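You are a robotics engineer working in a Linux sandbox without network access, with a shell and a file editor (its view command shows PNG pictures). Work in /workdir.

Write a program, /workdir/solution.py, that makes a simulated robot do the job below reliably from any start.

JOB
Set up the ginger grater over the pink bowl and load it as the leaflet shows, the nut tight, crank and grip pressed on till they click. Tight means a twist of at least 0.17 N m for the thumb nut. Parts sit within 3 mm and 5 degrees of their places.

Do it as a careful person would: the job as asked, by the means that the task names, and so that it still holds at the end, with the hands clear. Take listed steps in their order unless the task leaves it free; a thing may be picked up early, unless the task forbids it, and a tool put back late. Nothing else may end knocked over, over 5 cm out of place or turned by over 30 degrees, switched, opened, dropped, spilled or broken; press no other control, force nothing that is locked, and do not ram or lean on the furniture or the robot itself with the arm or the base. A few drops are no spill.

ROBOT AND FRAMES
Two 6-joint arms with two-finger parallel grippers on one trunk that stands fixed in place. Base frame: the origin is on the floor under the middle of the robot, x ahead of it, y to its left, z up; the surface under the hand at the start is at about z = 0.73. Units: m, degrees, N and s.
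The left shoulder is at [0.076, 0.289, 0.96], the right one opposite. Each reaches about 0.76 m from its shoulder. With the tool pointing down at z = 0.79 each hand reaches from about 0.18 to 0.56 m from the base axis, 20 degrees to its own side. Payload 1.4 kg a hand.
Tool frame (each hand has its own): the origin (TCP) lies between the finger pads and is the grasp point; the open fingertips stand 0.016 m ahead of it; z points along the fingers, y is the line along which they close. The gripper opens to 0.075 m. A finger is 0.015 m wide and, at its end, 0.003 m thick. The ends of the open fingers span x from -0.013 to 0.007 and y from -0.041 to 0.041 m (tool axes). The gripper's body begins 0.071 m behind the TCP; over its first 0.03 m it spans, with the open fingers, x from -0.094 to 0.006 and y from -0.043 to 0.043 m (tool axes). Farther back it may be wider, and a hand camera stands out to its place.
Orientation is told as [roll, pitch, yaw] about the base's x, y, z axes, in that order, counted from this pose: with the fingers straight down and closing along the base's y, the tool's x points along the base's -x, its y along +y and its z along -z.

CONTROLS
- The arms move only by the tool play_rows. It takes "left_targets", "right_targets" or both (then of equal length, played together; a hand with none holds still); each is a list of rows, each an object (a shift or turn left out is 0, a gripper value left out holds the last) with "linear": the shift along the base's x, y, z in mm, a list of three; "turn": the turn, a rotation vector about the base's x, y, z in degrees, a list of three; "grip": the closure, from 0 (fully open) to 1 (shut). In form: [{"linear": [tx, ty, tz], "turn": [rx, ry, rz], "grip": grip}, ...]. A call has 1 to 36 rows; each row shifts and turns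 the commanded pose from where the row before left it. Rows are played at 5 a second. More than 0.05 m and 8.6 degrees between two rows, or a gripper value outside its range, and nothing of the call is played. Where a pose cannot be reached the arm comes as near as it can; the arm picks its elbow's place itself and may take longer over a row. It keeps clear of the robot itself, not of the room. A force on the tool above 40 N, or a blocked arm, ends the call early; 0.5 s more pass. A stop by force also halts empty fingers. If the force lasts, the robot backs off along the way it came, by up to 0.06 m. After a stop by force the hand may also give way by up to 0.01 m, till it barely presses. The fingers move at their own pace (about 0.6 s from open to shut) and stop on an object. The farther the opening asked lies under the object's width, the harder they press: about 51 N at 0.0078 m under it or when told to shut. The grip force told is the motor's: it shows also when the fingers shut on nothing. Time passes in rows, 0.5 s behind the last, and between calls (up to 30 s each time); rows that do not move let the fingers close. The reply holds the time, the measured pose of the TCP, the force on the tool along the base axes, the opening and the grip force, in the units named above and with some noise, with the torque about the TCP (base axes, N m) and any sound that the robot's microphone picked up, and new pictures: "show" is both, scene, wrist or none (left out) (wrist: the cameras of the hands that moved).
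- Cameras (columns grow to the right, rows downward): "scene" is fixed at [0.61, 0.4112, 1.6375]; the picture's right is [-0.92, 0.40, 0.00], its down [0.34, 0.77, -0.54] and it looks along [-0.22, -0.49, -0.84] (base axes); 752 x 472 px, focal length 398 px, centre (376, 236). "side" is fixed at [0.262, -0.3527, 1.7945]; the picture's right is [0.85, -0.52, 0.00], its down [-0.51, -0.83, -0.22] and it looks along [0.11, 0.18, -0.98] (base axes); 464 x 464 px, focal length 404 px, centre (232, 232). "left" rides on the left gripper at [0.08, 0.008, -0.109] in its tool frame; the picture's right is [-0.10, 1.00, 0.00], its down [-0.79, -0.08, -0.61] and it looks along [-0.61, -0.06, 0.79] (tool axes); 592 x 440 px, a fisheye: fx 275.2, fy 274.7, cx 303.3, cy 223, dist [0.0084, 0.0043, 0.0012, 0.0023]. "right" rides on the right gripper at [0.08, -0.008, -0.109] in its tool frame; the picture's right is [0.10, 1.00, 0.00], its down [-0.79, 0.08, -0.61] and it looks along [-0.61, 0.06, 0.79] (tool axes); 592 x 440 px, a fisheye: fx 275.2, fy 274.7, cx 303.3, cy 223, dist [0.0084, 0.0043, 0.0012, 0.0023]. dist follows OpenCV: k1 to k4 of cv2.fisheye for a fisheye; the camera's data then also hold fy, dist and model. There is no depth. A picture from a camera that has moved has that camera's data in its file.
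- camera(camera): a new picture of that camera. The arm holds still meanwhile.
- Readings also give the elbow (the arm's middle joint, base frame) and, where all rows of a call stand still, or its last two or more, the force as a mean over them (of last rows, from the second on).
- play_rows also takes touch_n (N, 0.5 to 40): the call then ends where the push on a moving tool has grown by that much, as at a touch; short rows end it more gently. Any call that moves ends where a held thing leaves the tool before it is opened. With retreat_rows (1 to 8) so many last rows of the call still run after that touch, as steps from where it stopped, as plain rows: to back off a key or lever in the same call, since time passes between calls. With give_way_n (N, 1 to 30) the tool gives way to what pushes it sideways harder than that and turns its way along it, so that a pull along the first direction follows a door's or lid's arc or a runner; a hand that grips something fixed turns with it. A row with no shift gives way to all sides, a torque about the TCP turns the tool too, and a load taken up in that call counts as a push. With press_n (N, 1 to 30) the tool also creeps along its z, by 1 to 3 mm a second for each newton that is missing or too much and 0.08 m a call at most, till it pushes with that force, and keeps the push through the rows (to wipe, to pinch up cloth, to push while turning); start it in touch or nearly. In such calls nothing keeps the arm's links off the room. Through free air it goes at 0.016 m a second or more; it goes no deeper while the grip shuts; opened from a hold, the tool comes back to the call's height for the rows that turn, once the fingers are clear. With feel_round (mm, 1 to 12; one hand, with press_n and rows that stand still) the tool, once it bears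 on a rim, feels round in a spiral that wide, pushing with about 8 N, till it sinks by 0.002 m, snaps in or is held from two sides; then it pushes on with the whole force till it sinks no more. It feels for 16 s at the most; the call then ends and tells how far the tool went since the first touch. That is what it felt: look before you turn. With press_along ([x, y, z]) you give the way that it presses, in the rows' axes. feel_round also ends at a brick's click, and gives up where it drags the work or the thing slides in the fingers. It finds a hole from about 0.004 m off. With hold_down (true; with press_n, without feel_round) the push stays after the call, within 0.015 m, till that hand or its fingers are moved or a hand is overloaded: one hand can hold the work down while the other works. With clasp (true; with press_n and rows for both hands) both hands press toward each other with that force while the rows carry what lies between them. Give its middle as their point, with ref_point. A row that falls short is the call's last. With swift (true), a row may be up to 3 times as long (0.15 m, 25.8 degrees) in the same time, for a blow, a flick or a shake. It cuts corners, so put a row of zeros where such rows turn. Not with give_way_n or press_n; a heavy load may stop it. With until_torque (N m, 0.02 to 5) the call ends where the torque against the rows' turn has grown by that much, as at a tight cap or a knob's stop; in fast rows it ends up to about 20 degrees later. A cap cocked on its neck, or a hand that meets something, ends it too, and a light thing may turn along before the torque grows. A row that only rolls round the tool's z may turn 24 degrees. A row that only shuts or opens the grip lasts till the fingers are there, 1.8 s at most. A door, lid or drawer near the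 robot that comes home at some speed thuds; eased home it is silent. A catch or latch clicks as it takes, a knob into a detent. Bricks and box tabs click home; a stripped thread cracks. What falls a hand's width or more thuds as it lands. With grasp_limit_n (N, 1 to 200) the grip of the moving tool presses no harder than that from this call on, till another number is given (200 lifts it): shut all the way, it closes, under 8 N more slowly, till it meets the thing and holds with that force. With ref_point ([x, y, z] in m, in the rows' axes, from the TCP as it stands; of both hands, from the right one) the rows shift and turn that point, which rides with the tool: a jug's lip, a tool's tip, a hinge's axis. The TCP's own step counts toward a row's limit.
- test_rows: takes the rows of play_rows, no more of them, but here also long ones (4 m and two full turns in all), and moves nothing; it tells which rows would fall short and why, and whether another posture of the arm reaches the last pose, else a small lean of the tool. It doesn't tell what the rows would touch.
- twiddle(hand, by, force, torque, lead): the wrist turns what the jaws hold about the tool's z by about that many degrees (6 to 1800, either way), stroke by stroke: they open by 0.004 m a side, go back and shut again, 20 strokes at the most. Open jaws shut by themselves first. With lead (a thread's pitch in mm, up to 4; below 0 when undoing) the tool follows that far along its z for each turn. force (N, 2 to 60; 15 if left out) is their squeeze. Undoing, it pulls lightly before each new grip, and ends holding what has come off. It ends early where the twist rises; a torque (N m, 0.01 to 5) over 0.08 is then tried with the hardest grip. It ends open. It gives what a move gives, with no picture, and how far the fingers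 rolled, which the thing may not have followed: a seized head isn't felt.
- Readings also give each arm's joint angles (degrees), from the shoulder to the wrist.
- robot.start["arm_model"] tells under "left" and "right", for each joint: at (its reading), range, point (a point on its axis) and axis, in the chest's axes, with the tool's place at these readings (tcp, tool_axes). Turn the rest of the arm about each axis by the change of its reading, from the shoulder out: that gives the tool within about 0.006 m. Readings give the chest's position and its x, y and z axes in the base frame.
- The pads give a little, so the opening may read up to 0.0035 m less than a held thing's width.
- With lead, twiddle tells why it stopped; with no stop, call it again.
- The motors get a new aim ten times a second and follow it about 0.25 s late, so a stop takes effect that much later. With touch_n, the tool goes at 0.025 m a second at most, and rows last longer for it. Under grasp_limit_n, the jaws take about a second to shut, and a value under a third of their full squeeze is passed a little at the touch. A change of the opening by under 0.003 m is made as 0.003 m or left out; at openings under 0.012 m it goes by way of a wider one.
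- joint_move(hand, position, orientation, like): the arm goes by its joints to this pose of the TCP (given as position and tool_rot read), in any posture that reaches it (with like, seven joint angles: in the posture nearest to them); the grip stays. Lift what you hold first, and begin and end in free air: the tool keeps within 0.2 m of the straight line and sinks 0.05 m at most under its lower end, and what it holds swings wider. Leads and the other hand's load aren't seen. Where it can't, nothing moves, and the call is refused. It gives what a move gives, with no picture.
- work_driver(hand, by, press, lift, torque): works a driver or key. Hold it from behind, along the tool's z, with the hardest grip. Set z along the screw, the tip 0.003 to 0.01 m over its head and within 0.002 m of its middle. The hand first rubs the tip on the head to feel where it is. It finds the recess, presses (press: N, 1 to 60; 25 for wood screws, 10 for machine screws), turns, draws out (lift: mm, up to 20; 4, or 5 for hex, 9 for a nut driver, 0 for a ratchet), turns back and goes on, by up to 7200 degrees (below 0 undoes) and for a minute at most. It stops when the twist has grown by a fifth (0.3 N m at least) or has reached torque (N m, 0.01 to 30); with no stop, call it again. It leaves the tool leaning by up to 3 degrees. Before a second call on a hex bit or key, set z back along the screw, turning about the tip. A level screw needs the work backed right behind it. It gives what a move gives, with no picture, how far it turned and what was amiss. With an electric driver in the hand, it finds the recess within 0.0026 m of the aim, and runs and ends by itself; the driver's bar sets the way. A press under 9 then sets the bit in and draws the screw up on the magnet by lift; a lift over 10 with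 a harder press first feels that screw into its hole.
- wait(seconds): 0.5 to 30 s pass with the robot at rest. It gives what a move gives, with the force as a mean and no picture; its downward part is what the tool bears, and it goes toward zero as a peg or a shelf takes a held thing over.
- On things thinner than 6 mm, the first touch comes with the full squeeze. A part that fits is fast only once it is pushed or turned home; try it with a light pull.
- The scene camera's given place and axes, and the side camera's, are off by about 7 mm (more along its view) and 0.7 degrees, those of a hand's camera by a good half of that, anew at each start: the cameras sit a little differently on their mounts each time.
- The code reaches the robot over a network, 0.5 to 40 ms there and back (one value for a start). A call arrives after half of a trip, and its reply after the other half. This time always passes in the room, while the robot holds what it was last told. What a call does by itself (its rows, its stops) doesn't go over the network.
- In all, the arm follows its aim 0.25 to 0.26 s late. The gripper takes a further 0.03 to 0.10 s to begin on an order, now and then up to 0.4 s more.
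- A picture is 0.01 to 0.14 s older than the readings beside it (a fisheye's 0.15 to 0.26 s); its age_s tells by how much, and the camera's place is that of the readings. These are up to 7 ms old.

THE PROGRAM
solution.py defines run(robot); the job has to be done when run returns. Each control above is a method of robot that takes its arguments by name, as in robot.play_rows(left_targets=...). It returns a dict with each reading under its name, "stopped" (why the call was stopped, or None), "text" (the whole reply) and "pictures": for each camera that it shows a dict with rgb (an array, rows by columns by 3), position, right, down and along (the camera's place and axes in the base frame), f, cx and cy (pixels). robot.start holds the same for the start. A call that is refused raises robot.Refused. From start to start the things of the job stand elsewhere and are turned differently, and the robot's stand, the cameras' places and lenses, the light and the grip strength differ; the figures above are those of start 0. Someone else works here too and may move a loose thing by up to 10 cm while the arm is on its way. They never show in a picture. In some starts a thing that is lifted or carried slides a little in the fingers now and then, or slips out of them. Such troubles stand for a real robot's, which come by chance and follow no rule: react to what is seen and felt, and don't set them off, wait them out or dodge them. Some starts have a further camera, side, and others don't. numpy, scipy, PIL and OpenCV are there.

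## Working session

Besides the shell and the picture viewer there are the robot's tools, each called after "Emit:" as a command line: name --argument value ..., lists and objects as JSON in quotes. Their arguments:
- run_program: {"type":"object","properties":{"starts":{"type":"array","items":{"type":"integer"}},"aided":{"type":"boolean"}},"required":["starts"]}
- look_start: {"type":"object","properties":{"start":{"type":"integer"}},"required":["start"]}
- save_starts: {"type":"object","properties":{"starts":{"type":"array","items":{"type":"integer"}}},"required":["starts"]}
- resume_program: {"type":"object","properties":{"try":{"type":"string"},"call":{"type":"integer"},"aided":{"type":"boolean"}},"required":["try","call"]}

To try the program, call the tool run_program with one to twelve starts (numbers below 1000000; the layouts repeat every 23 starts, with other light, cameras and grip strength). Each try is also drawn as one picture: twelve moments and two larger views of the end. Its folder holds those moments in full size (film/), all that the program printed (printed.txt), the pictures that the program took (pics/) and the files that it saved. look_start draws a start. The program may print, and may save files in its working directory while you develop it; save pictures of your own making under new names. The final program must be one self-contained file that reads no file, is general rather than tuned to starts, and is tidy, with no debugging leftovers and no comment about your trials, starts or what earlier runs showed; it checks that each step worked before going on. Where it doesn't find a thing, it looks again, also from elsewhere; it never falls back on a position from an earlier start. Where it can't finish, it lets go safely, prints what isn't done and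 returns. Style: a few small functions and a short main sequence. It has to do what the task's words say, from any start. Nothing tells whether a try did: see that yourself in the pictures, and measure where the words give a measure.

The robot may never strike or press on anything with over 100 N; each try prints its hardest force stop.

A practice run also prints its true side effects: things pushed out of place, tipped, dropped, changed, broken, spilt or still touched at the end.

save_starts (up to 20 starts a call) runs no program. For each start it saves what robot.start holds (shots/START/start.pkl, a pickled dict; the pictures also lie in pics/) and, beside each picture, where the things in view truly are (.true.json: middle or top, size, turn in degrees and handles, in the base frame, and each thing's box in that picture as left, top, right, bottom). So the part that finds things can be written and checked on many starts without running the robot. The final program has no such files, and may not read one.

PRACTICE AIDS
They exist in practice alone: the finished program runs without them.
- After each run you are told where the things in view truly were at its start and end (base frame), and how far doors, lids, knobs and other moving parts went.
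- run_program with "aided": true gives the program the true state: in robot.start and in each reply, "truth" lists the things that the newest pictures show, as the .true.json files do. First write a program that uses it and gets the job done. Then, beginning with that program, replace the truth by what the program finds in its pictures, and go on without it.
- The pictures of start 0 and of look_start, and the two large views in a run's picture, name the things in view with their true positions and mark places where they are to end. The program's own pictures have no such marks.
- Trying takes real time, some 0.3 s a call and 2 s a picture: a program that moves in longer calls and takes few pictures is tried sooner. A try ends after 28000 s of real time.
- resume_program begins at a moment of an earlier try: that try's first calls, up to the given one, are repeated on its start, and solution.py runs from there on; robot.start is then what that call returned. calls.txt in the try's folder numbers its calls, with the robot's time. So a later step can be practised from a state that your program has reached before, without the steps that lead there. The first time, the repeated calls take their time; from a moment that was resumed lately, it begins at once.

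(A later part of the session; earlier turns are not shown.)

View /workdir/v/a.png

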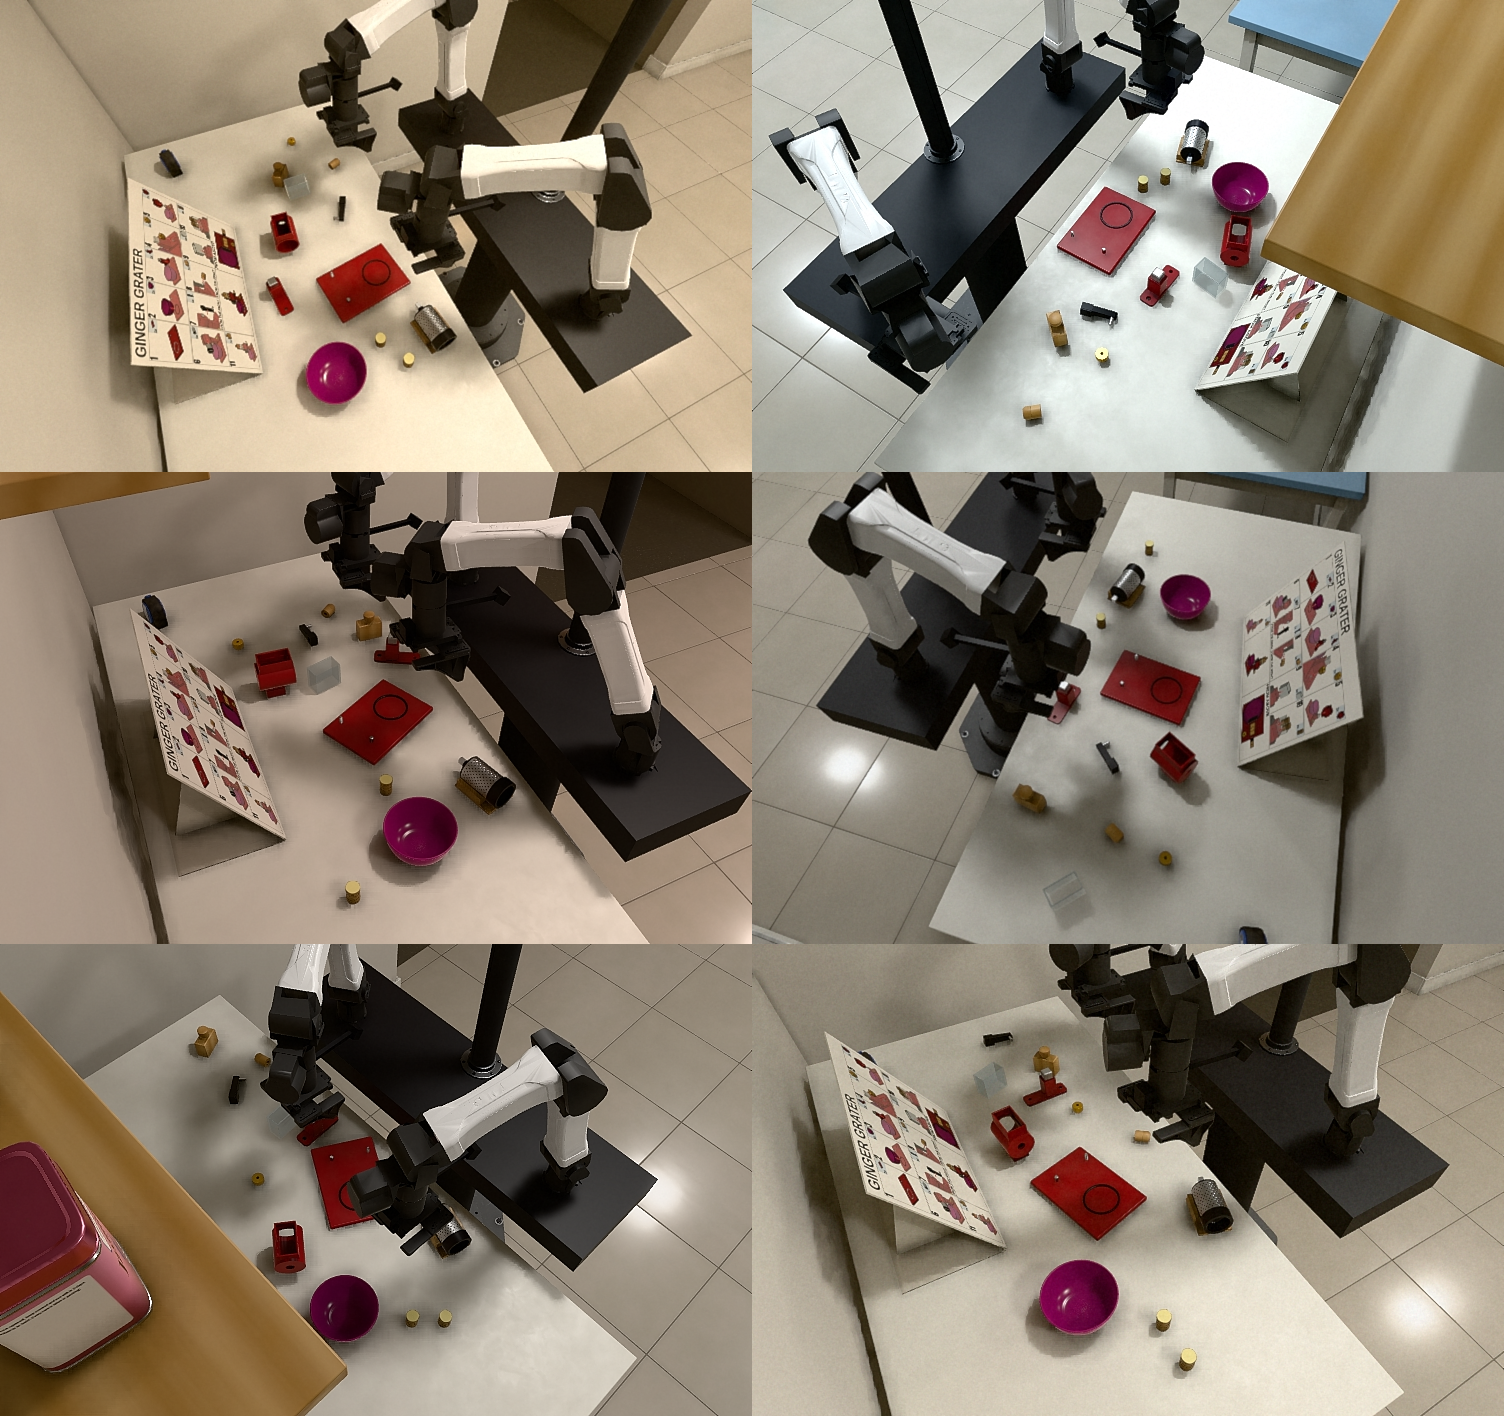

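```bash
cd /workdir; mkdir -p dev; cat > dev/lib0.py <<'EOF'
import numpy as np, pickle, time
from scipy.spatial.transform import Rotation as Rot
R0=np.diag([-1.,1,-1])
def rpy(r,p,y): return Rot.from_euler('xyz',[r,p,y],degrees=True).as_matrix()@R0
class B:
    def __init__(s,robot):
        s.r=robot; s.last=robot.start
    def pose(s,h):
        return np.array(s.last[h+'_position']), rpy(*s.last[h+'_tool_rot'])
    def go(s,h,p,R,grip=None,step=0.03,astep=6,still=0,**kw):
        p0,Rc=s.pose(h)
        d=np.array(p)-p0; w=Rot.from_matrix(R@Rc.T).as_rotvec(degrees=True)
        n=int(max(1,np.ceil(np.linalg.norm(d)/step),np.ceil(np.linalg.norm(w)/astep)))
        rows=[dict(linear=list(d/n*1000),turn=list(w/n)) for i in range(n)]+[{} for i in range(still)]
        if grip is not None: rows[0]['grip']=grip
        for i in range(0,len(rows),36):
            s.last=s.r.play_rows(**{h+'_targets':rows[i:i+36]},**kw)
        p1,R1=s.pose(h)
        print('go',h,np.round(p,4),'err',np.round((p1-p)*1000,1),np.round(Rot.from_matrix(R1@R.T).as_rotvec(degrees=True),1),s.last['stopped'],s.last[h+'_contact_force'],s.last[h+'_joint angles'],s.last['t'])
        return s.last
EOF
cat dev/lib0.py - > solution.py <<'EOF'
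def run(robot):
    b=B(robot)
    print([t for t in robot.start.get('truth',[])])
    n=np.array([-0.81,0,0.59]); up=np.array([0.59,0,0.81]); c=np.array([0.717,-0.062,0.863])
    pics=[]
    h='right'
    R=rpy(0,-42,0)
    b.go(h,[0.5,-0.2,1.0],R)
    print(b.last['text'])
    b.go(h,c+n*0.14+up*0.06,R,still=2)
    r=robot.camera(camera=h); print(r['text'], r.keys()); pics.append(r['pictures'][h])
    for v,ys in ((0.065,(-0.16,-0.08,0,0.08,0.16)),(-0.02,(0.16,0.08,0,-0.08,-0.16)),(-0.105,(-0.16,-0.08,0,0.08,0.16))):
        for y in ys:
            b.go(h,c+n*0.045+up*(v+0.045)+[0,y,0],R,still=2)
            pics.append(robot.camera(camera=h)['pictures'][h])
    pickle.dump(pics,open('leaf.pkl','wb'))
EOF
```

```text
(no output)
```

Emit:
run_program --starts '[4]' --aided true

```text
start 4: the program ran to its end; ended at 19 s after 33 calls; force stops 0; side effects: none; picture: runs/003_start4/film.png
truly, at the start (base frame, m): grater base middle [0.313, -0.03, 0.745], turned -119.0 degrees; catch bowl middle [0.525, 0.181, 0.76], turned 91.0 degrees; grater column middle [0.273, -0.187, 0.765], turned -87.0 degrees; drum housing middle [0.522, 0.016, 0.778], turned 54.0 degrees; grating drum middle [0.253, 0.185, 0.764], turned 74.0 degrees; feed hopper middle [0.323, -0.243, 0.758], turned -174.0 degrees; ginger chunk middle [0.393, 0.32, 0.748], turned -78.0 degrees; ginger chunk middle [0.438, 0.276, 0.748], turned -18.0 degrees; pusher middle [0.31, -0.551, 0.764], turned 28.0 degrees; thumb nut middle [0.457, -0.171, 0.739], turned 135.0 degrees; grater crank middle [0.338, -0.396, 0.74], turned -134.0 degrees; crank grip middle [0.243, -0.423, 0.742], turned 104.0 degrees; drum cradle middle [0.256, 0.194, 0.742], turned -106.0 degrees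; leaflet middle [0.717, -0.062, 0.863], turned -90.0 degrees
truly, at the end (base frame, m): grater base middle [0.313, -0.03, 0.745], turned -119.0 degrees; catch bowl middle [0.525, 0.181, 0.76], turned 91.0 degrees; grater column middle [0.273, -0.187, 0.765], turned -87.0 degrees; drum housing middle [0.522, 0.016, 0.778], turned 54.0 degrees; grating drum middle [0.253, 0.185, 0.764], turned 74.0 degrees; feed hopper middle [0.323, -0.243, 0.758], turned -174.0 degrees; ginger chunk middle [0.393, 0.32, 0.748], turned -78.0 degrees; ginger chunk middle [0.438, 0.276, 0.748], turned -18.0 degrees; pusher middle [0.31, -0.551, 0.764], turned 28.0 degrees; thumb nut middle [0.457, -0.171, 0.739], turned 135.0 degrees; grater crank middle [0.338, -0.396, 0.74], turned -134.0 degrees; crank grip middle [0.243, -0.423, 0.742], turned 104.0 degrees; leaflet middle [0.717, -0.062, 0.863], turned -90.0 degrees; drum cradle middle [0.256, 0.194, 0.742], turned -106.0 degrees
 -130.0]
chest position: [-0.0, 0.0001, 0.9601]
chest axes: [[1.0, 0.0, 0.0], [0.0, 1.0, 0.0], [0.0, 0.0, 1.0]]
go right [ 0.639  -0.062   0.9942] err [-24.1 -25.5  -4.2] [-0.3  0.4  0.2] None [0.8, 0.2, 0.4] [24.0, 61.4, 0.0, 15.3, 64.4, 105.8, 18.1] 3.9
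taken dict_keys(['stopped', 'text', 'taken', 'truth', 'pictures'])
go right [ 0.7454 -0.222   0.9786] err [-123.1  130.7   21.8] [ 0.4 -1.6  0.2] None [0.7, 0.4, -0.2] [23.4, 61.1, 0.0, 14.5, 63.1, 105.4, 17.5] 4.6
go right [ 0.7454 -0.142   0.9786] err [-123.9   48.3   14.6] [ 0.  -0.6  0.1] None [0.8, 0.0, -0.5] [23.2, 61.2, 0.0, 15.5, 63.1, 105.4, 17.4] 5.4
go right [ 0.7454 -0.062   0.9786] err [-123.9  -31.7   14.5] [ 0.  -0.6  0.1] None [-0.6, -0.5, -1.2] [23.2, 60.6, 0.0, 16.6, 62.5, 105.4, 17.4] 6.1
go right [0.7454 0.018  0.9786] err [-124.  -111.9   16.1] [ 0.1 -0.7  0.1] None [-1.6, -0.2, -0.1] [23.2, 60.4, 0.0, 16.8, 62.4, 105.4, 17.4] 6.9
go right [0.7454 0.098  0.9786] err [-123.1 -190.1   18.7] [ 0.3 -1.2  0.2] None [-0.9, -0.3, 0.3] [23.3, 60.8, 0.0, 15.6, 62.7, 105.4, 17.4] 7.6
go right [0.6953 0.098  0.9098] err [ -72.7 -189.1   84.1] [ 0.2 -1.   0.3] None [-1.0, -0.6, 0.0] [23.4, 61.1, 0.0, 15.7, 62.5, 105.4, 17.5] 8.4
go right [0.6953 0.018  0.9098] err [ -71.4 -106.9   78.4] [ 0.1 -0.9  0.3] None [-0.6, -0.3, 0.3] [23.5, 61.9, 0.0, 15.6, 62.1, 105.5, 17.6] 9.1
go right [ 0.6953 -0.062   0.9098] err [-70.3 -26.9  79. ] [ 0.2 -1.1  0.2] None [-1.0, -0.5, 1.2] [23.5, 62.2, 0.0, 14.9, 62.1, 105.5, 17.6] 9.9
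go right [ 0.6953 -0.142   0.9098] err [-55.9  39.8  48.8] [-0.3  0.3  0. ] None [0.3, -0.7, -0.9] [21.6, 66.2, 0.0, 13.7, 60.6, 104.4, 16.2] 10.8
go right [ 0.6953 -0.222   0.9098] err [ 2.2 -2.2 20.1] [ 0.4 -2.4 -0.4] None [0.3, 0.0, 1.3] [7.7, 69.6, 0.0, 15.5, 50.8, 95.3, 6.1] 12.8
go right [ 0.6452 -0.222   0.841 ] err [ 3.3  1.8 -6.3] [0.1 0.  0.4] None [-4.6, -0.4, -0.5] [8.8, 51.9, 0.0, 70.4, 16.0, 95.5, 6.3] 14.5
go right [ 0.6452 -0.142   0.841 ] err [-4.2 -0.5 -5.4] [0.1 1.5 0.3] None [-1.8, -0.9, 0.5] [17.2, 55.8, 0.0, 61.8, 23.1, 100.9, 13.2] 16.1
go right [ 0.6452 -0.062   0.841 ] err [-1.7 -0.8  0.6] [-0.1  0.2 -0. ] None [0.3, 0.1, -0.4] [25.2, 65.5, 0.0, 42.2, 33.4, 106.7, 19.3] 17.6
go right [0.6452 0.018  0.841 ] err [  0.7 -44.9   5.5] [ 0.4 -0.7  0. ] None [-2.7, -0.7, 1.1] [28.3, 78.2, 0.0, 16.0, 46.6, 108.5, 21.7] 18.6
go right [0.6452 0.098  0.841 ] err [  -1.  -124.2    0.8] [ 0.1 -0.3 -0.1] None [-1.2, -0.1, 0.8] [28.5, 78.9, 0.0, 15.6, 46.9, 108.7, 22.0] 19.4
```

```bash
cd /workdir; ls runs/003_start4 runs/003_start4/*/; cat runs/003_start4/calls.txt | head; head -c 5000 runs/003_start4/printed.txt | tail -c 2500; python3 -c "
import cv2,numpy as np,pickle
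P=pickle.load(open('runs/003_start4/leaf.pkl','rb'))
ims=[p['rgb'][::-1,::-1,::-1] for p in P]
sel=[0,9,10,11,13,14]
cv2.imwrite('v/a.png',np.vstack([np.hstack([ims[sel[i]],ims[sel[i+1]]]) for i in (0,2,4)]))
"
```

```text
runs/003_start4:
calls.txt
film
film.png
leaf.pkl
pics
printed.txt
solution.py

runs/003_start4/film/:
00_0s.png
01_0s.png
02_5s.png
03_5s.png
04_5s.png
05_11s.png
06_11s.png
07_16s.png
08_16s.png
09_16s.png
10_19s.png
11_19s.png

runs/003_start4/pics/:
000_left.json
000_left.png
000_right.json
000_right.png
000_scene.json
000_scene.png
000_side.json
000_side.png
003_right.json
003_right.png
005_right.json
005_right.png
008_right.json
008_right.png
010_right.json
010_right.png
012_right.json
012_right.png
014_right.json
014_right.png
016_right.json
016_right.png
018_right.json
018_right.png
020_right.json
020_right.png
023_right.json
023_right.png
025_right.json
025_right.png
027_right.json
027_right.png
030_right.json
030_right.png
032_right.json
032_right.png
034_right.json
034_right.png
036_right.json
036_right.png
1 2.1 s play_rows
2 3.9 s play_rows
3 3.9 s camera
4 4.6 s play_rows
5 4.6 s camera
6 5.4 s play_rows
7 5.4 s camera
8 6.1 s play_rows
9 6.1 s camera
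10 6.9 s play_rows
tact_force: [-3.2, 0.4, -1.6]
right_torque: [0.03, -0.04, -0.05]
right_width: 0.0749
right_finger_force: 0.0
right_joint angles: [15.6, 12.5, 0.0, 93.5, 33.7, 100.4, 11.9]
right_elbow: [0.134, -0.2789, 1.2182]
right joints allow a turn about the tool's z of: [110.0, -130.0]
chest position: [-0.0, 0.0001, 0.9601]
chest axes: [[1.0, 0.0, 0.0], [0.0, 1.0, 0.0], [0.0, 0.0, 1.0]]
go right [ 0.639  -0.062   0.9942] err [-24.1 -25.5  -4.2] [-0.3  0.4  0.2] None [0.8, 0.2, 0.4] [24.0, 61.4, 0.0, 15.3, 64.4, 105.8, 18.1] 3.9
taken dict_keys(['stopped', 'text', 'taken', 'truth', 'pictures'])
go right [ 0.7454 -0.222   0.9786] err [-123.1  130.7   21.8] [ 0.4 -1.6  0.2] None [0.7, 0.4, -0.2] [23.4, 61.1, 0.0, 14.5, 63.1, 105.4, 17.5] 4.6
go right [ 0.7454 -0.142   0.9786] err [-123.9   48.3   14.6] [ 0.  -0.6  0.1] None [0.8, 0.0, -0.5] [23.2, 61.2, 0.0, 15.5, 63.1, 105.4, 17.4] 5.4
go right [ 0.7454 -0.062   0.9786] err [-123.9  -31.7   14.5] [ 0.  -0.6  0.1] None [-0.6, -0.5, -1.2] [23.2, 60.6, 0.0, 16.6, 62.5, 105.4, 17.4] 6.1
go right [0.7454 0.018  0.9786] err [-124.  -111.9   16.1] [ 0.1 -0.7  0.1] None [-1.6, -0.2, -0.1] [23.2, 60.4, 0.0, 16.8, 62.4, 105.4, 17.4] 6.9
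go right [0.7454 0.098  0.9786] err [-123.1 -190.1   18.7] [ 0.3 -1.2  0.2] None [-0.9, -0.3, 0.3] [23.3, 60.8, 0.0, 15.6, 62.7, 105.4, 17.4] 7.6
go right [0.6953 0.098  0.9098] err [ -72.7 -189.1   84.1] [ 0.2 -1.   0.3] None [-1.0, -0.6, 0.0] [23.4, 61.1, 0.0, 15.7, 62.5, 105.4, 17.5] 8.4
go right [0.6953 0.018  0.9098] err [ -71.4 -106.9   78.4] [ 0.1 -0.9  0.3] None [-0.6, -0.3, 0.3] [23.5, 61.9, 0.0, 15.6, 62.1, 105.5, 17.6] 9.1
go right [ 0.6953 -0.062   0.9098] err [-70.3 -26.9  79. ] [ 0.2 -1.1  0.2] None [-1.0, -0.5, 1.2] [23.5, 62.2, 0.0, 14.9, 62.1, 105.5, 17.6] 9.9
go right [ 0.6953 -0.142   0.9098] err [-55.9  39.8  48.8] [-0.3  0.3  0. ] None [0.3, -0.7, -0.9] [21.6, 66.2, 0.0, 13.7, 60.6, 104.4, 16.2] 10.8
go right [ 0.6953 -0.222   0.9098] err [ 2.2 -2.2 20.1] [ 0.4 -2.4 -0.4] None [0.3, 0.0, 1.3] [7.7, 69.6, 0.0, 15.5, 50.8, 95.3, 6.1] 12.8
go right [ 0.6452 -0.222   0.841 ] err [ 3.3  1.8 -6.3] [0.1 0.  0.4] None [-4.6, -0.4, -0.5] [8.8, 51.9, 0.0, 70.4, 16.0, 95.5, 6.3] 14.5
go right [ 0.6452 -0.142   0.841 ] err [-4.2 -0.5 -5.4] [0.1 1.5 0.3] None [-1.8, -0.9, 0.5] [17.2, 55.8, 0.0, 61.8, 23.1, 100.9, 13.2] 16.1
go right [ 0.6452 -0.062   0.841 ] err [-1.7 -0.8  0.6] [-0.1  0.2 -0. ] None [0.3, 0.1, -0.4] [25.2, 65.5, 0.0, 42.2, 33.4, 106.7, 19.3] 17.6
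go right [0.6452 0.018  0
```

View /workdir/v/a.png

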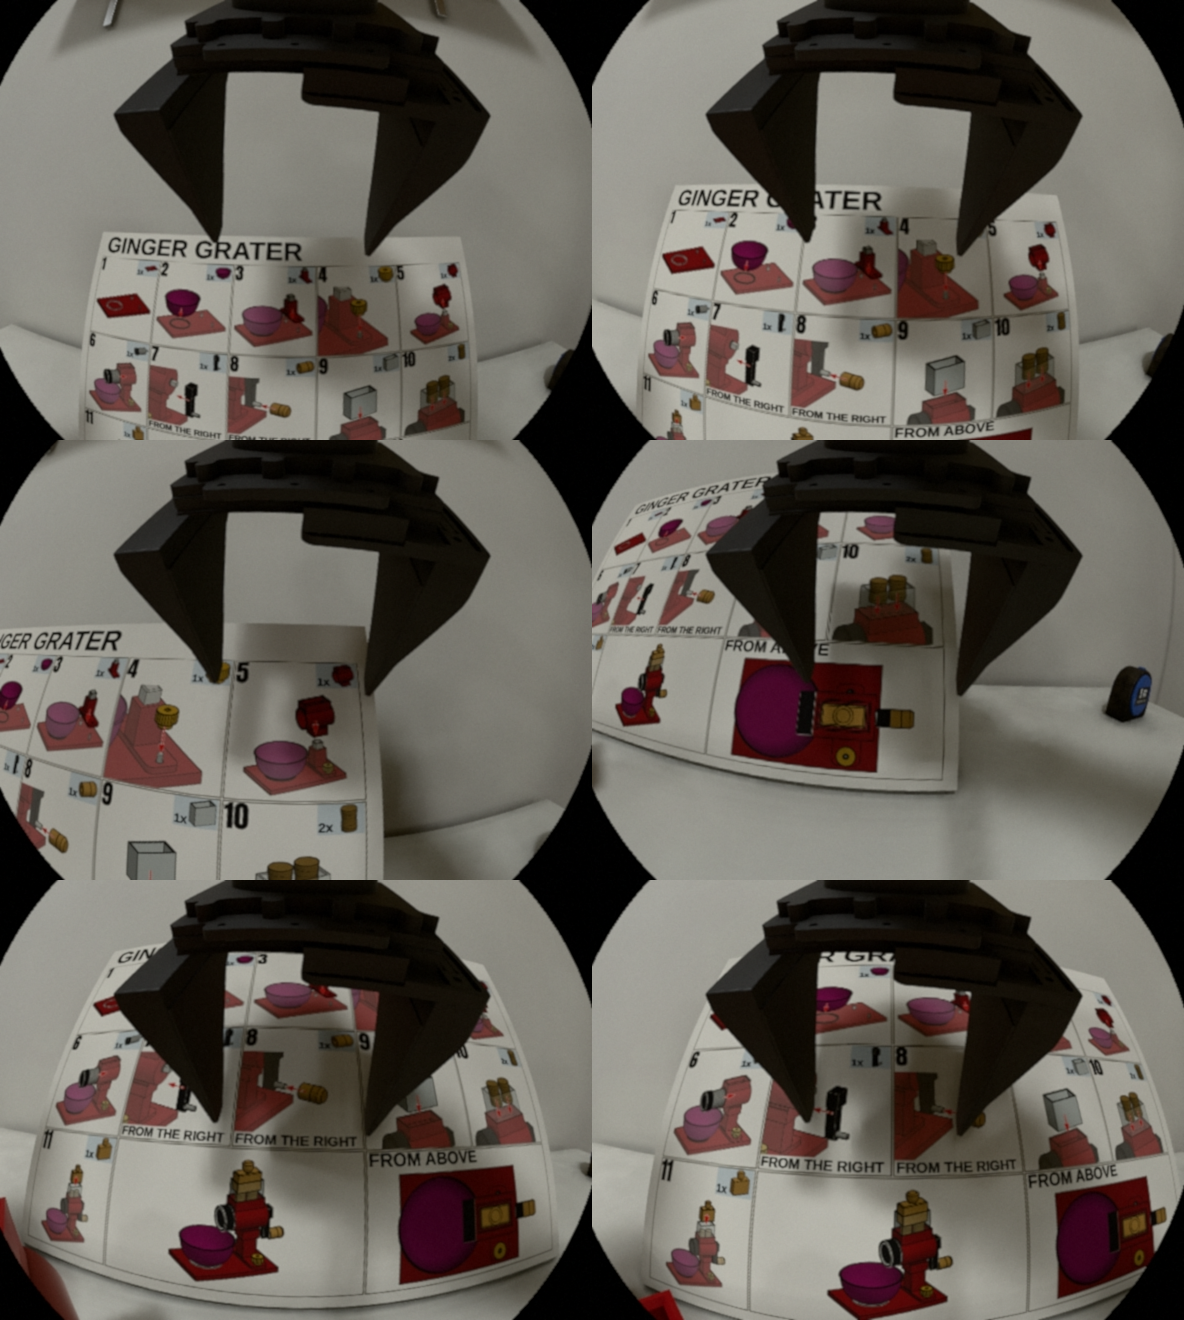

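```bash
cd /workdir; python3 -c "
import cv2,numpy as np,pickle
P=pickle.load(open('runs/003_start4/leaf.pkl','rb'))
ims=[p['rgb'][::-1,::-1,::-1] for p in P]
def c(i,x0,y0,w=130):
    a=ims[i][y0:y0+w,x0:x0+w].astype(np.float32)
    a=(a/np.percentile(a,99))**0.7*255
    return cv2.resize(np.clip(a,0,255).astype(np.uint8),(420,420),interpolation=cv2.INTER_CUBIC)
t=[c(9,205,205,110),c(10,100,215),c(10,235,225),c(14,50,160,120),c(14,160,160),c(13,235,140),c(14,220,300,140),c(11,130,190,200)]
cv2.imwrite('v/a.png',np.vstack([np.hstack(t[:4]),np.hstack(t[4:])]))
"
```

```text
(no output)
```

View /workdir/v/a.png

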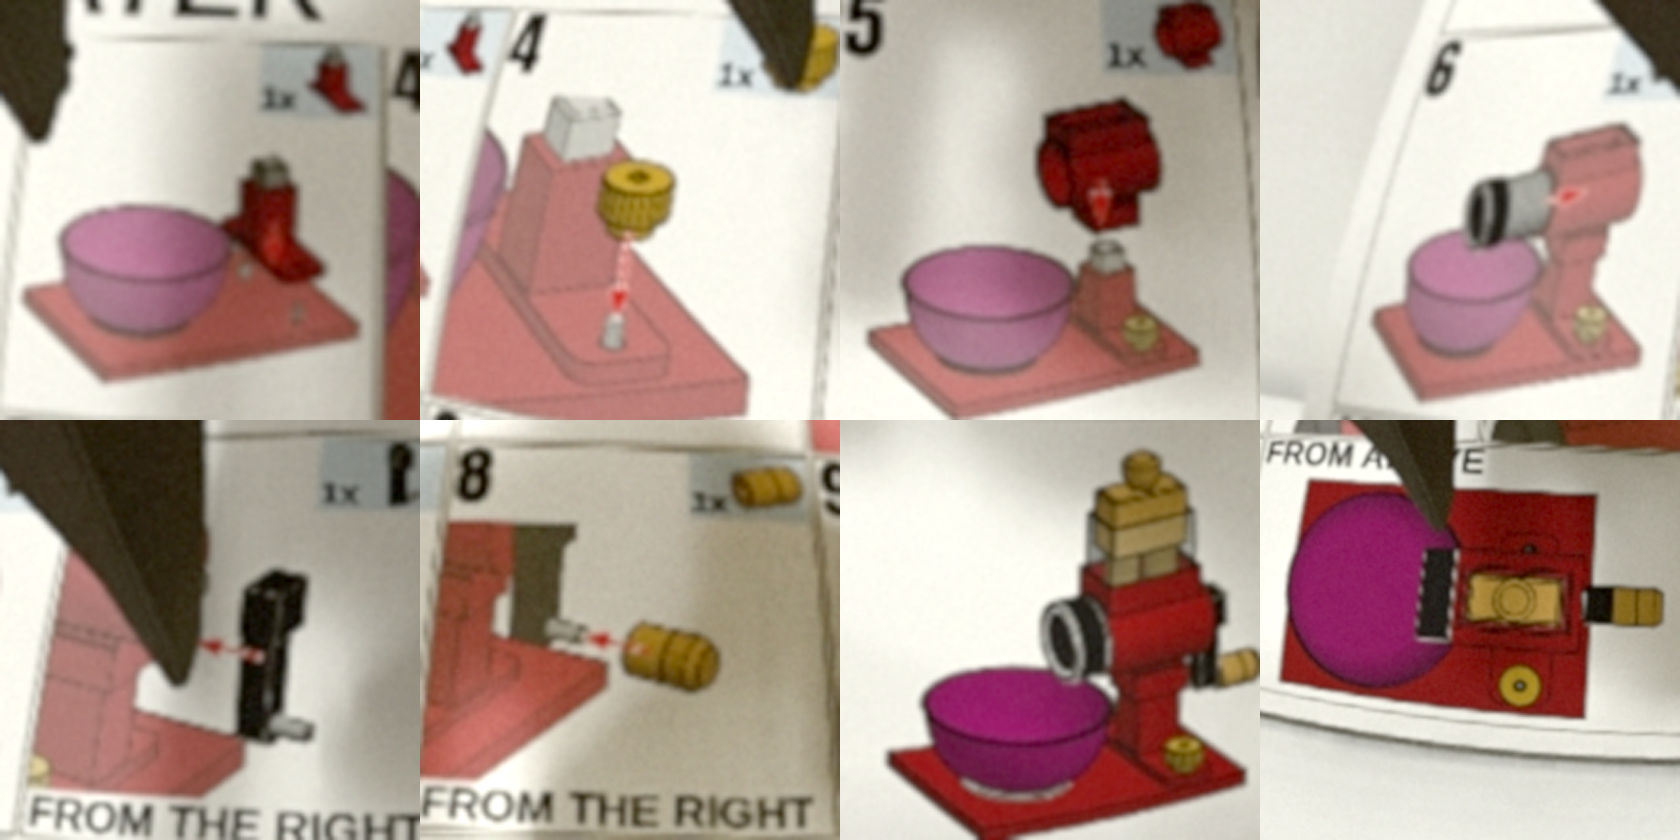

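View /workdir/runs/003_start4/film.png

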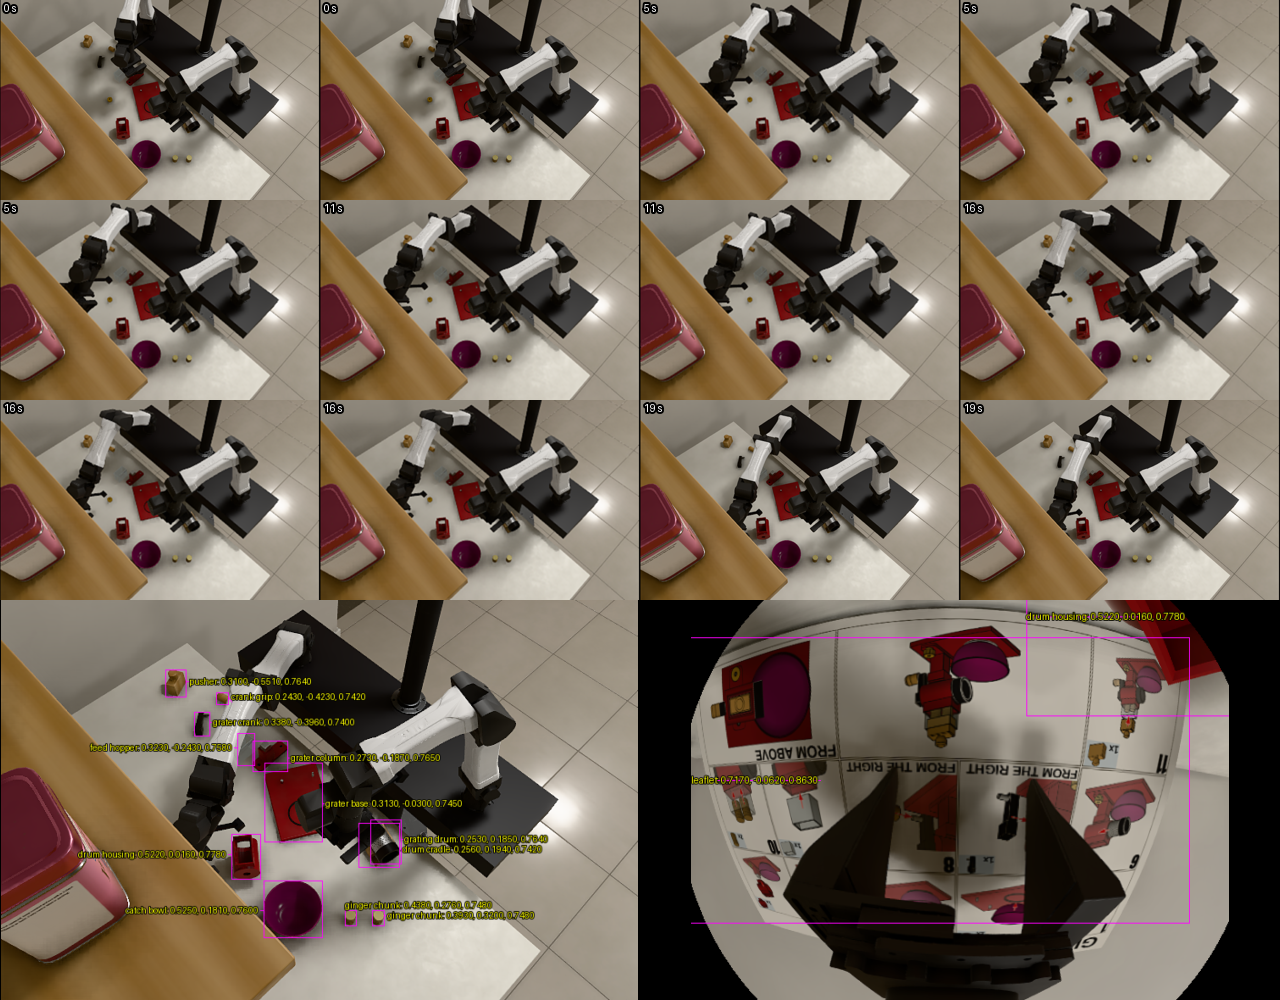

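```bash
cd /workdir; cat > dev/layouts.py <<'EOF'
import json,glob,cv2,numpy as np,pickle
def truth(i):
    d={}
    for f in sorted(glob.glob(f'/workdir/shots/{i}/pics/*.true.json')):
        for t in json.load(open(f))['things']:
            d[(t['name'],tuple(t['centre']))]=t
    return list(d.values())
if __name__=='__main__':
    ims=[]
    for i in range(24):
        S=230; im=np.full((200,330,3),255,np.uint8)
        f=lambda x,y:(int(160-y*S),int(215-x*S))
        T=truth(i)
        for t in T:
            c=t['centre']; s=t['size']; a=np.radians(t['yaw'])
            if t['name']=='grating drum': s=[.117,.057]
            pts=[f(c[0]+np.cos(a)*u*s[0]/2-np.sin(a)*v*s[1]/2,c[1]+np.sin(a)*u*s[0]/2+np.cos(a)*v*s[1]/2) for u,v in((1,1),(1,-1),(-1,-1),(-1,1))]
            cv2.polylines(im,[np.array(pts)],True,(0,0,200))
            if 'base' in t['name'] or 'hous' in t['name']: cv2.line(im,pts[0],pts[1],(255,0,0),2)
            cv2.putText(im,t['name'].split()[-1][:3],f(c[0],c[1]+.03),0,0.33,(0,0,0))
        for y in(.3,-.3): cv2.circle(im,f(.06,y),int(.55*S),(0,200,0))
        cv2.putText(im,str(i),(2,14),0,.5,(0,0,0)); im[0]=0; im[:,0]=0
        ims.append(im)
        s=pickle.load(open(f'/workdir/shots/{i}/start.pkl','rb'))
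        print(i,len(T),s['left_position'],s['right_position'],s['chest position'][2],[(t['name'],t['centre'],t['yaw']) for t in T if t['name'].split()[-1] not in 'bowl column housing drum hopper chunk pusher nut crank grip cradle'.split()],{(t['name'][-5:],t['tilt']) for t in T if t['tilt']})
    cv2.imwrite('/workdir/v/a.png',np.vstack([np.hstack(ims[i:i+4]) for i in range(0,24,4)]))
EOF
python3 dev/layouts.py
```

```text
0 13 [0.3225, 0.0877, 0.9495] [0.3444, -0.2758, 0.9491] 0.96 [('grater base', [0.462, -0.01, 0.745], 8.0)] {(' drum', 91), (' grip', 89), ('crank', 90)}
1 13 [0.3104, 0.2422, 0.97] [0.2834, -0.4285, 0.9846] 0.96 [('grater base', [0.328, 0.068, 0.745], -91.0)] {(' drum', 91), (' grip', 89), ('crank', 90)}
2 13 [0.2737, 0.0134, 0.9497] [0.3122, -0.2408, 0.9492] 0.96 [('grater base', [0.379, -0.07, 0.745], 27.0)] {(' drum', 91), (' grip', 89), ('crank', 90)}
3 13 [0.2733, 0.013, 0.9776] [0.3286, -0.3321, 0.9493] 0.96 [('grater base', [0.529, -0.121, 0.745], 172.0)] {(' drum', 91), (' grip', 89), ('crank', 90)}
4 14 [0.3441, 0.1919, 0.9489] [0.3105, -0.1161, 0.9485] 0.9601 [('grater base', [0.313, -0.03, 0.745], -119.0), ('leaflet', [0.717, -0.062, 0.863], -90.0)] {(' drum', 91), (' grip', 89), ('crank', 90)}
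5 13 [0.3471, 0.1881, 0.9489] [0.3132, -0.1149, 0.9802] 0.96 [('grater base', [0.484, 0.081, 0.745], -74.0)] {(' drum', 91), (' grip', 89), ('crank', 90)}
6 13 [0.2615, 0.4585, 0.9914] [0.2586, -0.4651, 0.9839] 0.9602 [('grater base', [0.476, 0.113, 0.745], -11.0)] {(' drum', 91), (' grip', 89), ('crank', 90)}
7 13 [0.2633, 0.0721, 1.0073] [0.3572, -0.1668, 0.9489] 0.96 [('grater base', [0.459, -0.043, 0.745], -14.0)] {(' drum', 91), (' grip', 89), ('crank', 90)}
8 12 [0.3802, 0.4396, 0.9475] [0.3209, -0.3101, 0.9986] 0.9601 [('grater base', [0.587, -0.201, 0.745], 44.0)] {(' drum', 91), (' grip', 89), ('crank', 90)}
9 13 [0.2596, 0.4671, 1.0142] [0.359, -0.1624, 0.9486] 0.96 [('grater base', [0.479, 0.054, 0.745], 15.0)] {(' drum', 91), (' grip', 89), ('crank', 90)}
10 14 [0.3239, 0.0799, 0.9496] [0.3584, -0.1654, 0.9487] 0.9599 [('grater base', [0.395, -0.021, 0.745], -157.0), ('leaflet', [0.788, -0.096, 0.863], -92.0)] {(' drum', 91), (' grip', 89), ('crank', 90)}
11 13 [0.316, 0.1045, 0.9751] [0.2463, -0.4791, 1.0047] 0.9601 [('grater base', [0.423, -0.041, 0.745], -26.0)] {(' drum', 91), (' grip', 89), ('crank', 90)}
12 13 [0.2696, 0.0418, 0.9858] [0.2404, -0.602, 0.9497] 0.9599 [('grater base', [0.314, -0.065, 0.745], -139.0)] {(' drum', 91), (' grip', 89), ('crank', 90)}
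13 13 [0.3863, 0.4354, 0.9451] [0.316, -0.2359, 0.9967] 0.96 [('grater base', [0.372, -0.073, 0.745], -8.0)] {(' drum', 91), (' grip', 89), ('crank', 90)}
14 14 [0.3466, 0.1888, 0.9491] [0.2561, -0.092, 1.0071] 0.96 [('grater base', [0.378, 0.079, 0.745], -89.0), ('leaflet', [0.693, 0.051, 0.863], -89.0)] {(' drum', 91), (' grip', 89), ('crank', 90)}
15 12 [0.3024, 0.1415, 0.978] [0.31, -0.1229, 0.9716] 0.96 [('grater base', [0.438, 0.086, 0.745], -152.0)] {(' drum', 91), (' grip', 89), ('crank', 90)}
16 13 [0.267, 0.0528, 0.9496] [0.2358, -0.4929, 0.9734] 0.96 [('grater base', [0.484, -0.047, 0.745], 44.0)] {(' drum', 91), (' grip', 89), ('crank', 90)}
17 13 [0.3031, 0.1411, 0.9897] [0.3089, -0.1266, 0.9831] 0.9599 [('grater base', [0.58, 0.055, 0.745], 33.0)] {(' drum', 91), (' grip', 89), ('crank', 90)}
18 13 [0.2766, 0.1872, 1.0109] [0.2797, -0.4383, 0.9805] 0.96 [('grater base', [0.567, 0.038, 0.745], 84.0)] {(' drum', 91), (' grip', 89), ('crank', 90)}
19 13 [0.3088, 0.1245, 0.9823] [0.2985, -0.1499, 0.9832] 0.9599 [('grater base', [0.422, -0.044, 0.745], 4.0)] {(' drum', 91), (' grip', 89), ('crank', 90)}
20 13 [0.2811, 0.4327, 0.9813] [0.2941, -0.5613, 0.9501] 0.9601 [('grater base', [0.478, -0.023, 0.745], -99.0)] {(' drum', 91), (' grip', 89), ('crank', 90)}
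21 13 [0.3131, 0.1124, 0.9817] [0.3282, -0.5217, 0.9487] 0.9598 [('grater base', [0.552, 0.015, 0.745], -74.0)] {(' drum', 91), (' grip', 89), ('crank', 90)}
22 13 [0.3233, 0.0883, 0.9489] [0.3489, -0.1841, 0.9488] 0.96 [('grater base', [0.512, 0.019, 0.745], 115.0)] {(' drum', 91), (' grip', 89), ('crank', 90)}
23 13 [0.3695, 0.4586, 0.9489] [0.3177, -0.2318, 0.9491] 0.9598 [('grater base', [0.462, -0.01, 0.745], 8.0)] {(' drum', 91), (' grip', 89), ('crank', 90)}
```

View /workdir/v/a.png

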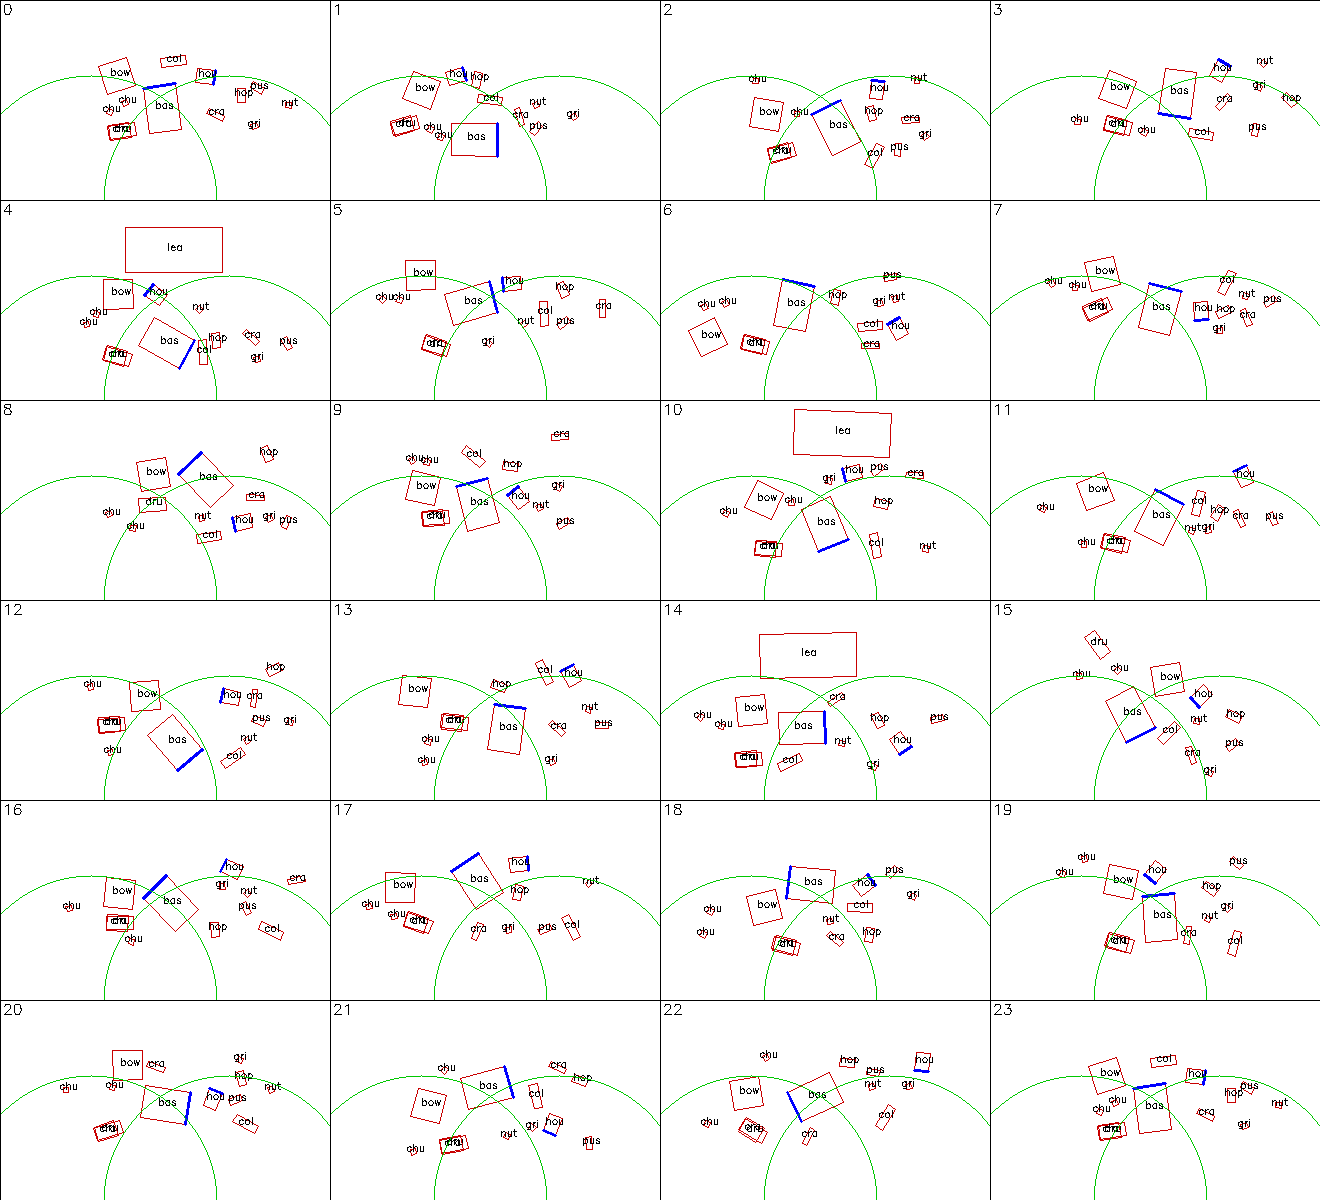

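```bash
cd /workdir; cat > dev/kin_test.py <<'EOF'
import pickle,numpy as np
from scipy.spatial.transform import Rotation as Rot
np.set_printoptions(precision=4,suppress=True,linewidth=150)
for i in (0,1,5,8,13):
  s=pickle.load(open(f'shots/{i}/start.pkl','rb'))
  for h in ('left','right'):
    m=s['arm_model'][h]
    P=np.array(m['point']);A=np.array(m['axis']);tcp=np.array(m['tcp']);Rt=np.array(m['tool_axes']).T
    q=np.array([0,0,0,90,0,90,0.])
    for j in range(7):
        if j==2: continue
        R=Rot.from_rotvec(A[j]*np.radians(q[j]-m['at'][j])).as_matrix(); o=P[j].copy()
        P[j+1:]=(P[j+1:]-o)@R.T+o; A[j+1:]=A[j+1:]@R.T; tcp=R@(tcp-o)+o; Rt=R@Rt
    print(h,P[[1,3,4,5,6]].ravel(),tcp)
    if i==0: print(A,Rt)
EOF
python3 dev/kin_test.py
```

```text
left [0.08   0.3    0.     0.08   0.3    0.264  0.325  0.3    0.3241 0.399  0.3    0.3636 0.4343 0.3    0.3241] [0.5653 0.3    0.2801]
[[ 0.      0.     -1.    ]
 [ 0.      1.      0.    ]
 [ 0.      0.      0.    ]
 [ 0.      1.     -0.    ]
 [ 0.      1.     -0.    ]
 [-0.0001  0.      1.    ]
 [-1.      0.     -0.0001]] [[ 0.0001  0.      1.    ]
 [ 0.      1.     -0.    ]
 [-1.      0.      0.0001]]
right [ 0.08   -0.3     0.      0.08   -0.3     0.264   0.325  -0.3     0.324   0.399  -0.3     0.3635  0.4344 -0.3     0.3239] [ 0.5653 -0.3     0.28  ]
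[[ 0.      0.      1.    ]
 [ 0.0001  1.      0.    ]
 [ 0.      0.      0.    ]
 [ 0.0001  1.     -0.    ]
 [ 0.0001  1.      0.    ]
 [ 0.     -0.     -1.    ]
 [ 1.     -0.0002  0.    ]] [[ 0.      0.0001  1.    ]
 [-0.0001  1.     -0.0002]
 [-1.      0.      0.    ]]
left [0.08   0.3    0.     0.08   0.2999 0.264  0.325  0.3    0.324  0.399  0.3    0.3635 0.4343 0.3    0.324 ] [0.5653 0.3001 0.2801]
right [ 0.08   -0.3     0.      0.08   -0.3     0.264   0.325  -0.3     0.324   0.3991 -0.3     0.3634  0.4343 -0.3001  0.324 ] [ 0.5654 -0.3001  0.28  ]
left [0.08   0.2999 0.     0.08   0.3    0.264  0.325  0.2999 0.324  0.3991 0.3    0.3635 0.4343 0.3    0.324 ] [0.5653 0.3    0.28  ]
right [ 0.0799 -0.3     0.      0.08   -0.2999  0.264   0.325  -0.3     0.324   0.399  -0.3     0.3636  0.4343 -0.3     0.3241] [ 0.5653 -0.3     0.2801]
left [0.08   0.3    0.     0.08   0.3    0.264  0.325  0.3    0.324  0.3991 0.2999 0.3635 0.4344 0.3    0.324 ] [0.5654 0.3    0.28  ]
right [ 0.08   -0.3     0.      0.08   -0.2999  0.264   0.325  -0.2999  0.324   0.399  -0.3     0.3635  0.4343 -0.3     0.324 ] [ 0.5652 -0.3     0.28  ]
left [0.08   0.3    0.     0.08   0.3    0.264  0.325  0.3    0.324  0.399  0.2999 0.3636 0.4343 0.3    0.324 ] [0.5653 0.3    0.2801]
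right [ 0.08   -0.2999  0.      0.08   -0.3     0.264   0.325  -0.3     0.324   0.399  -0.3     0.3635  0.4343 -0.3     0.3239] [ 0.5653 -0.3     0.2799]
```

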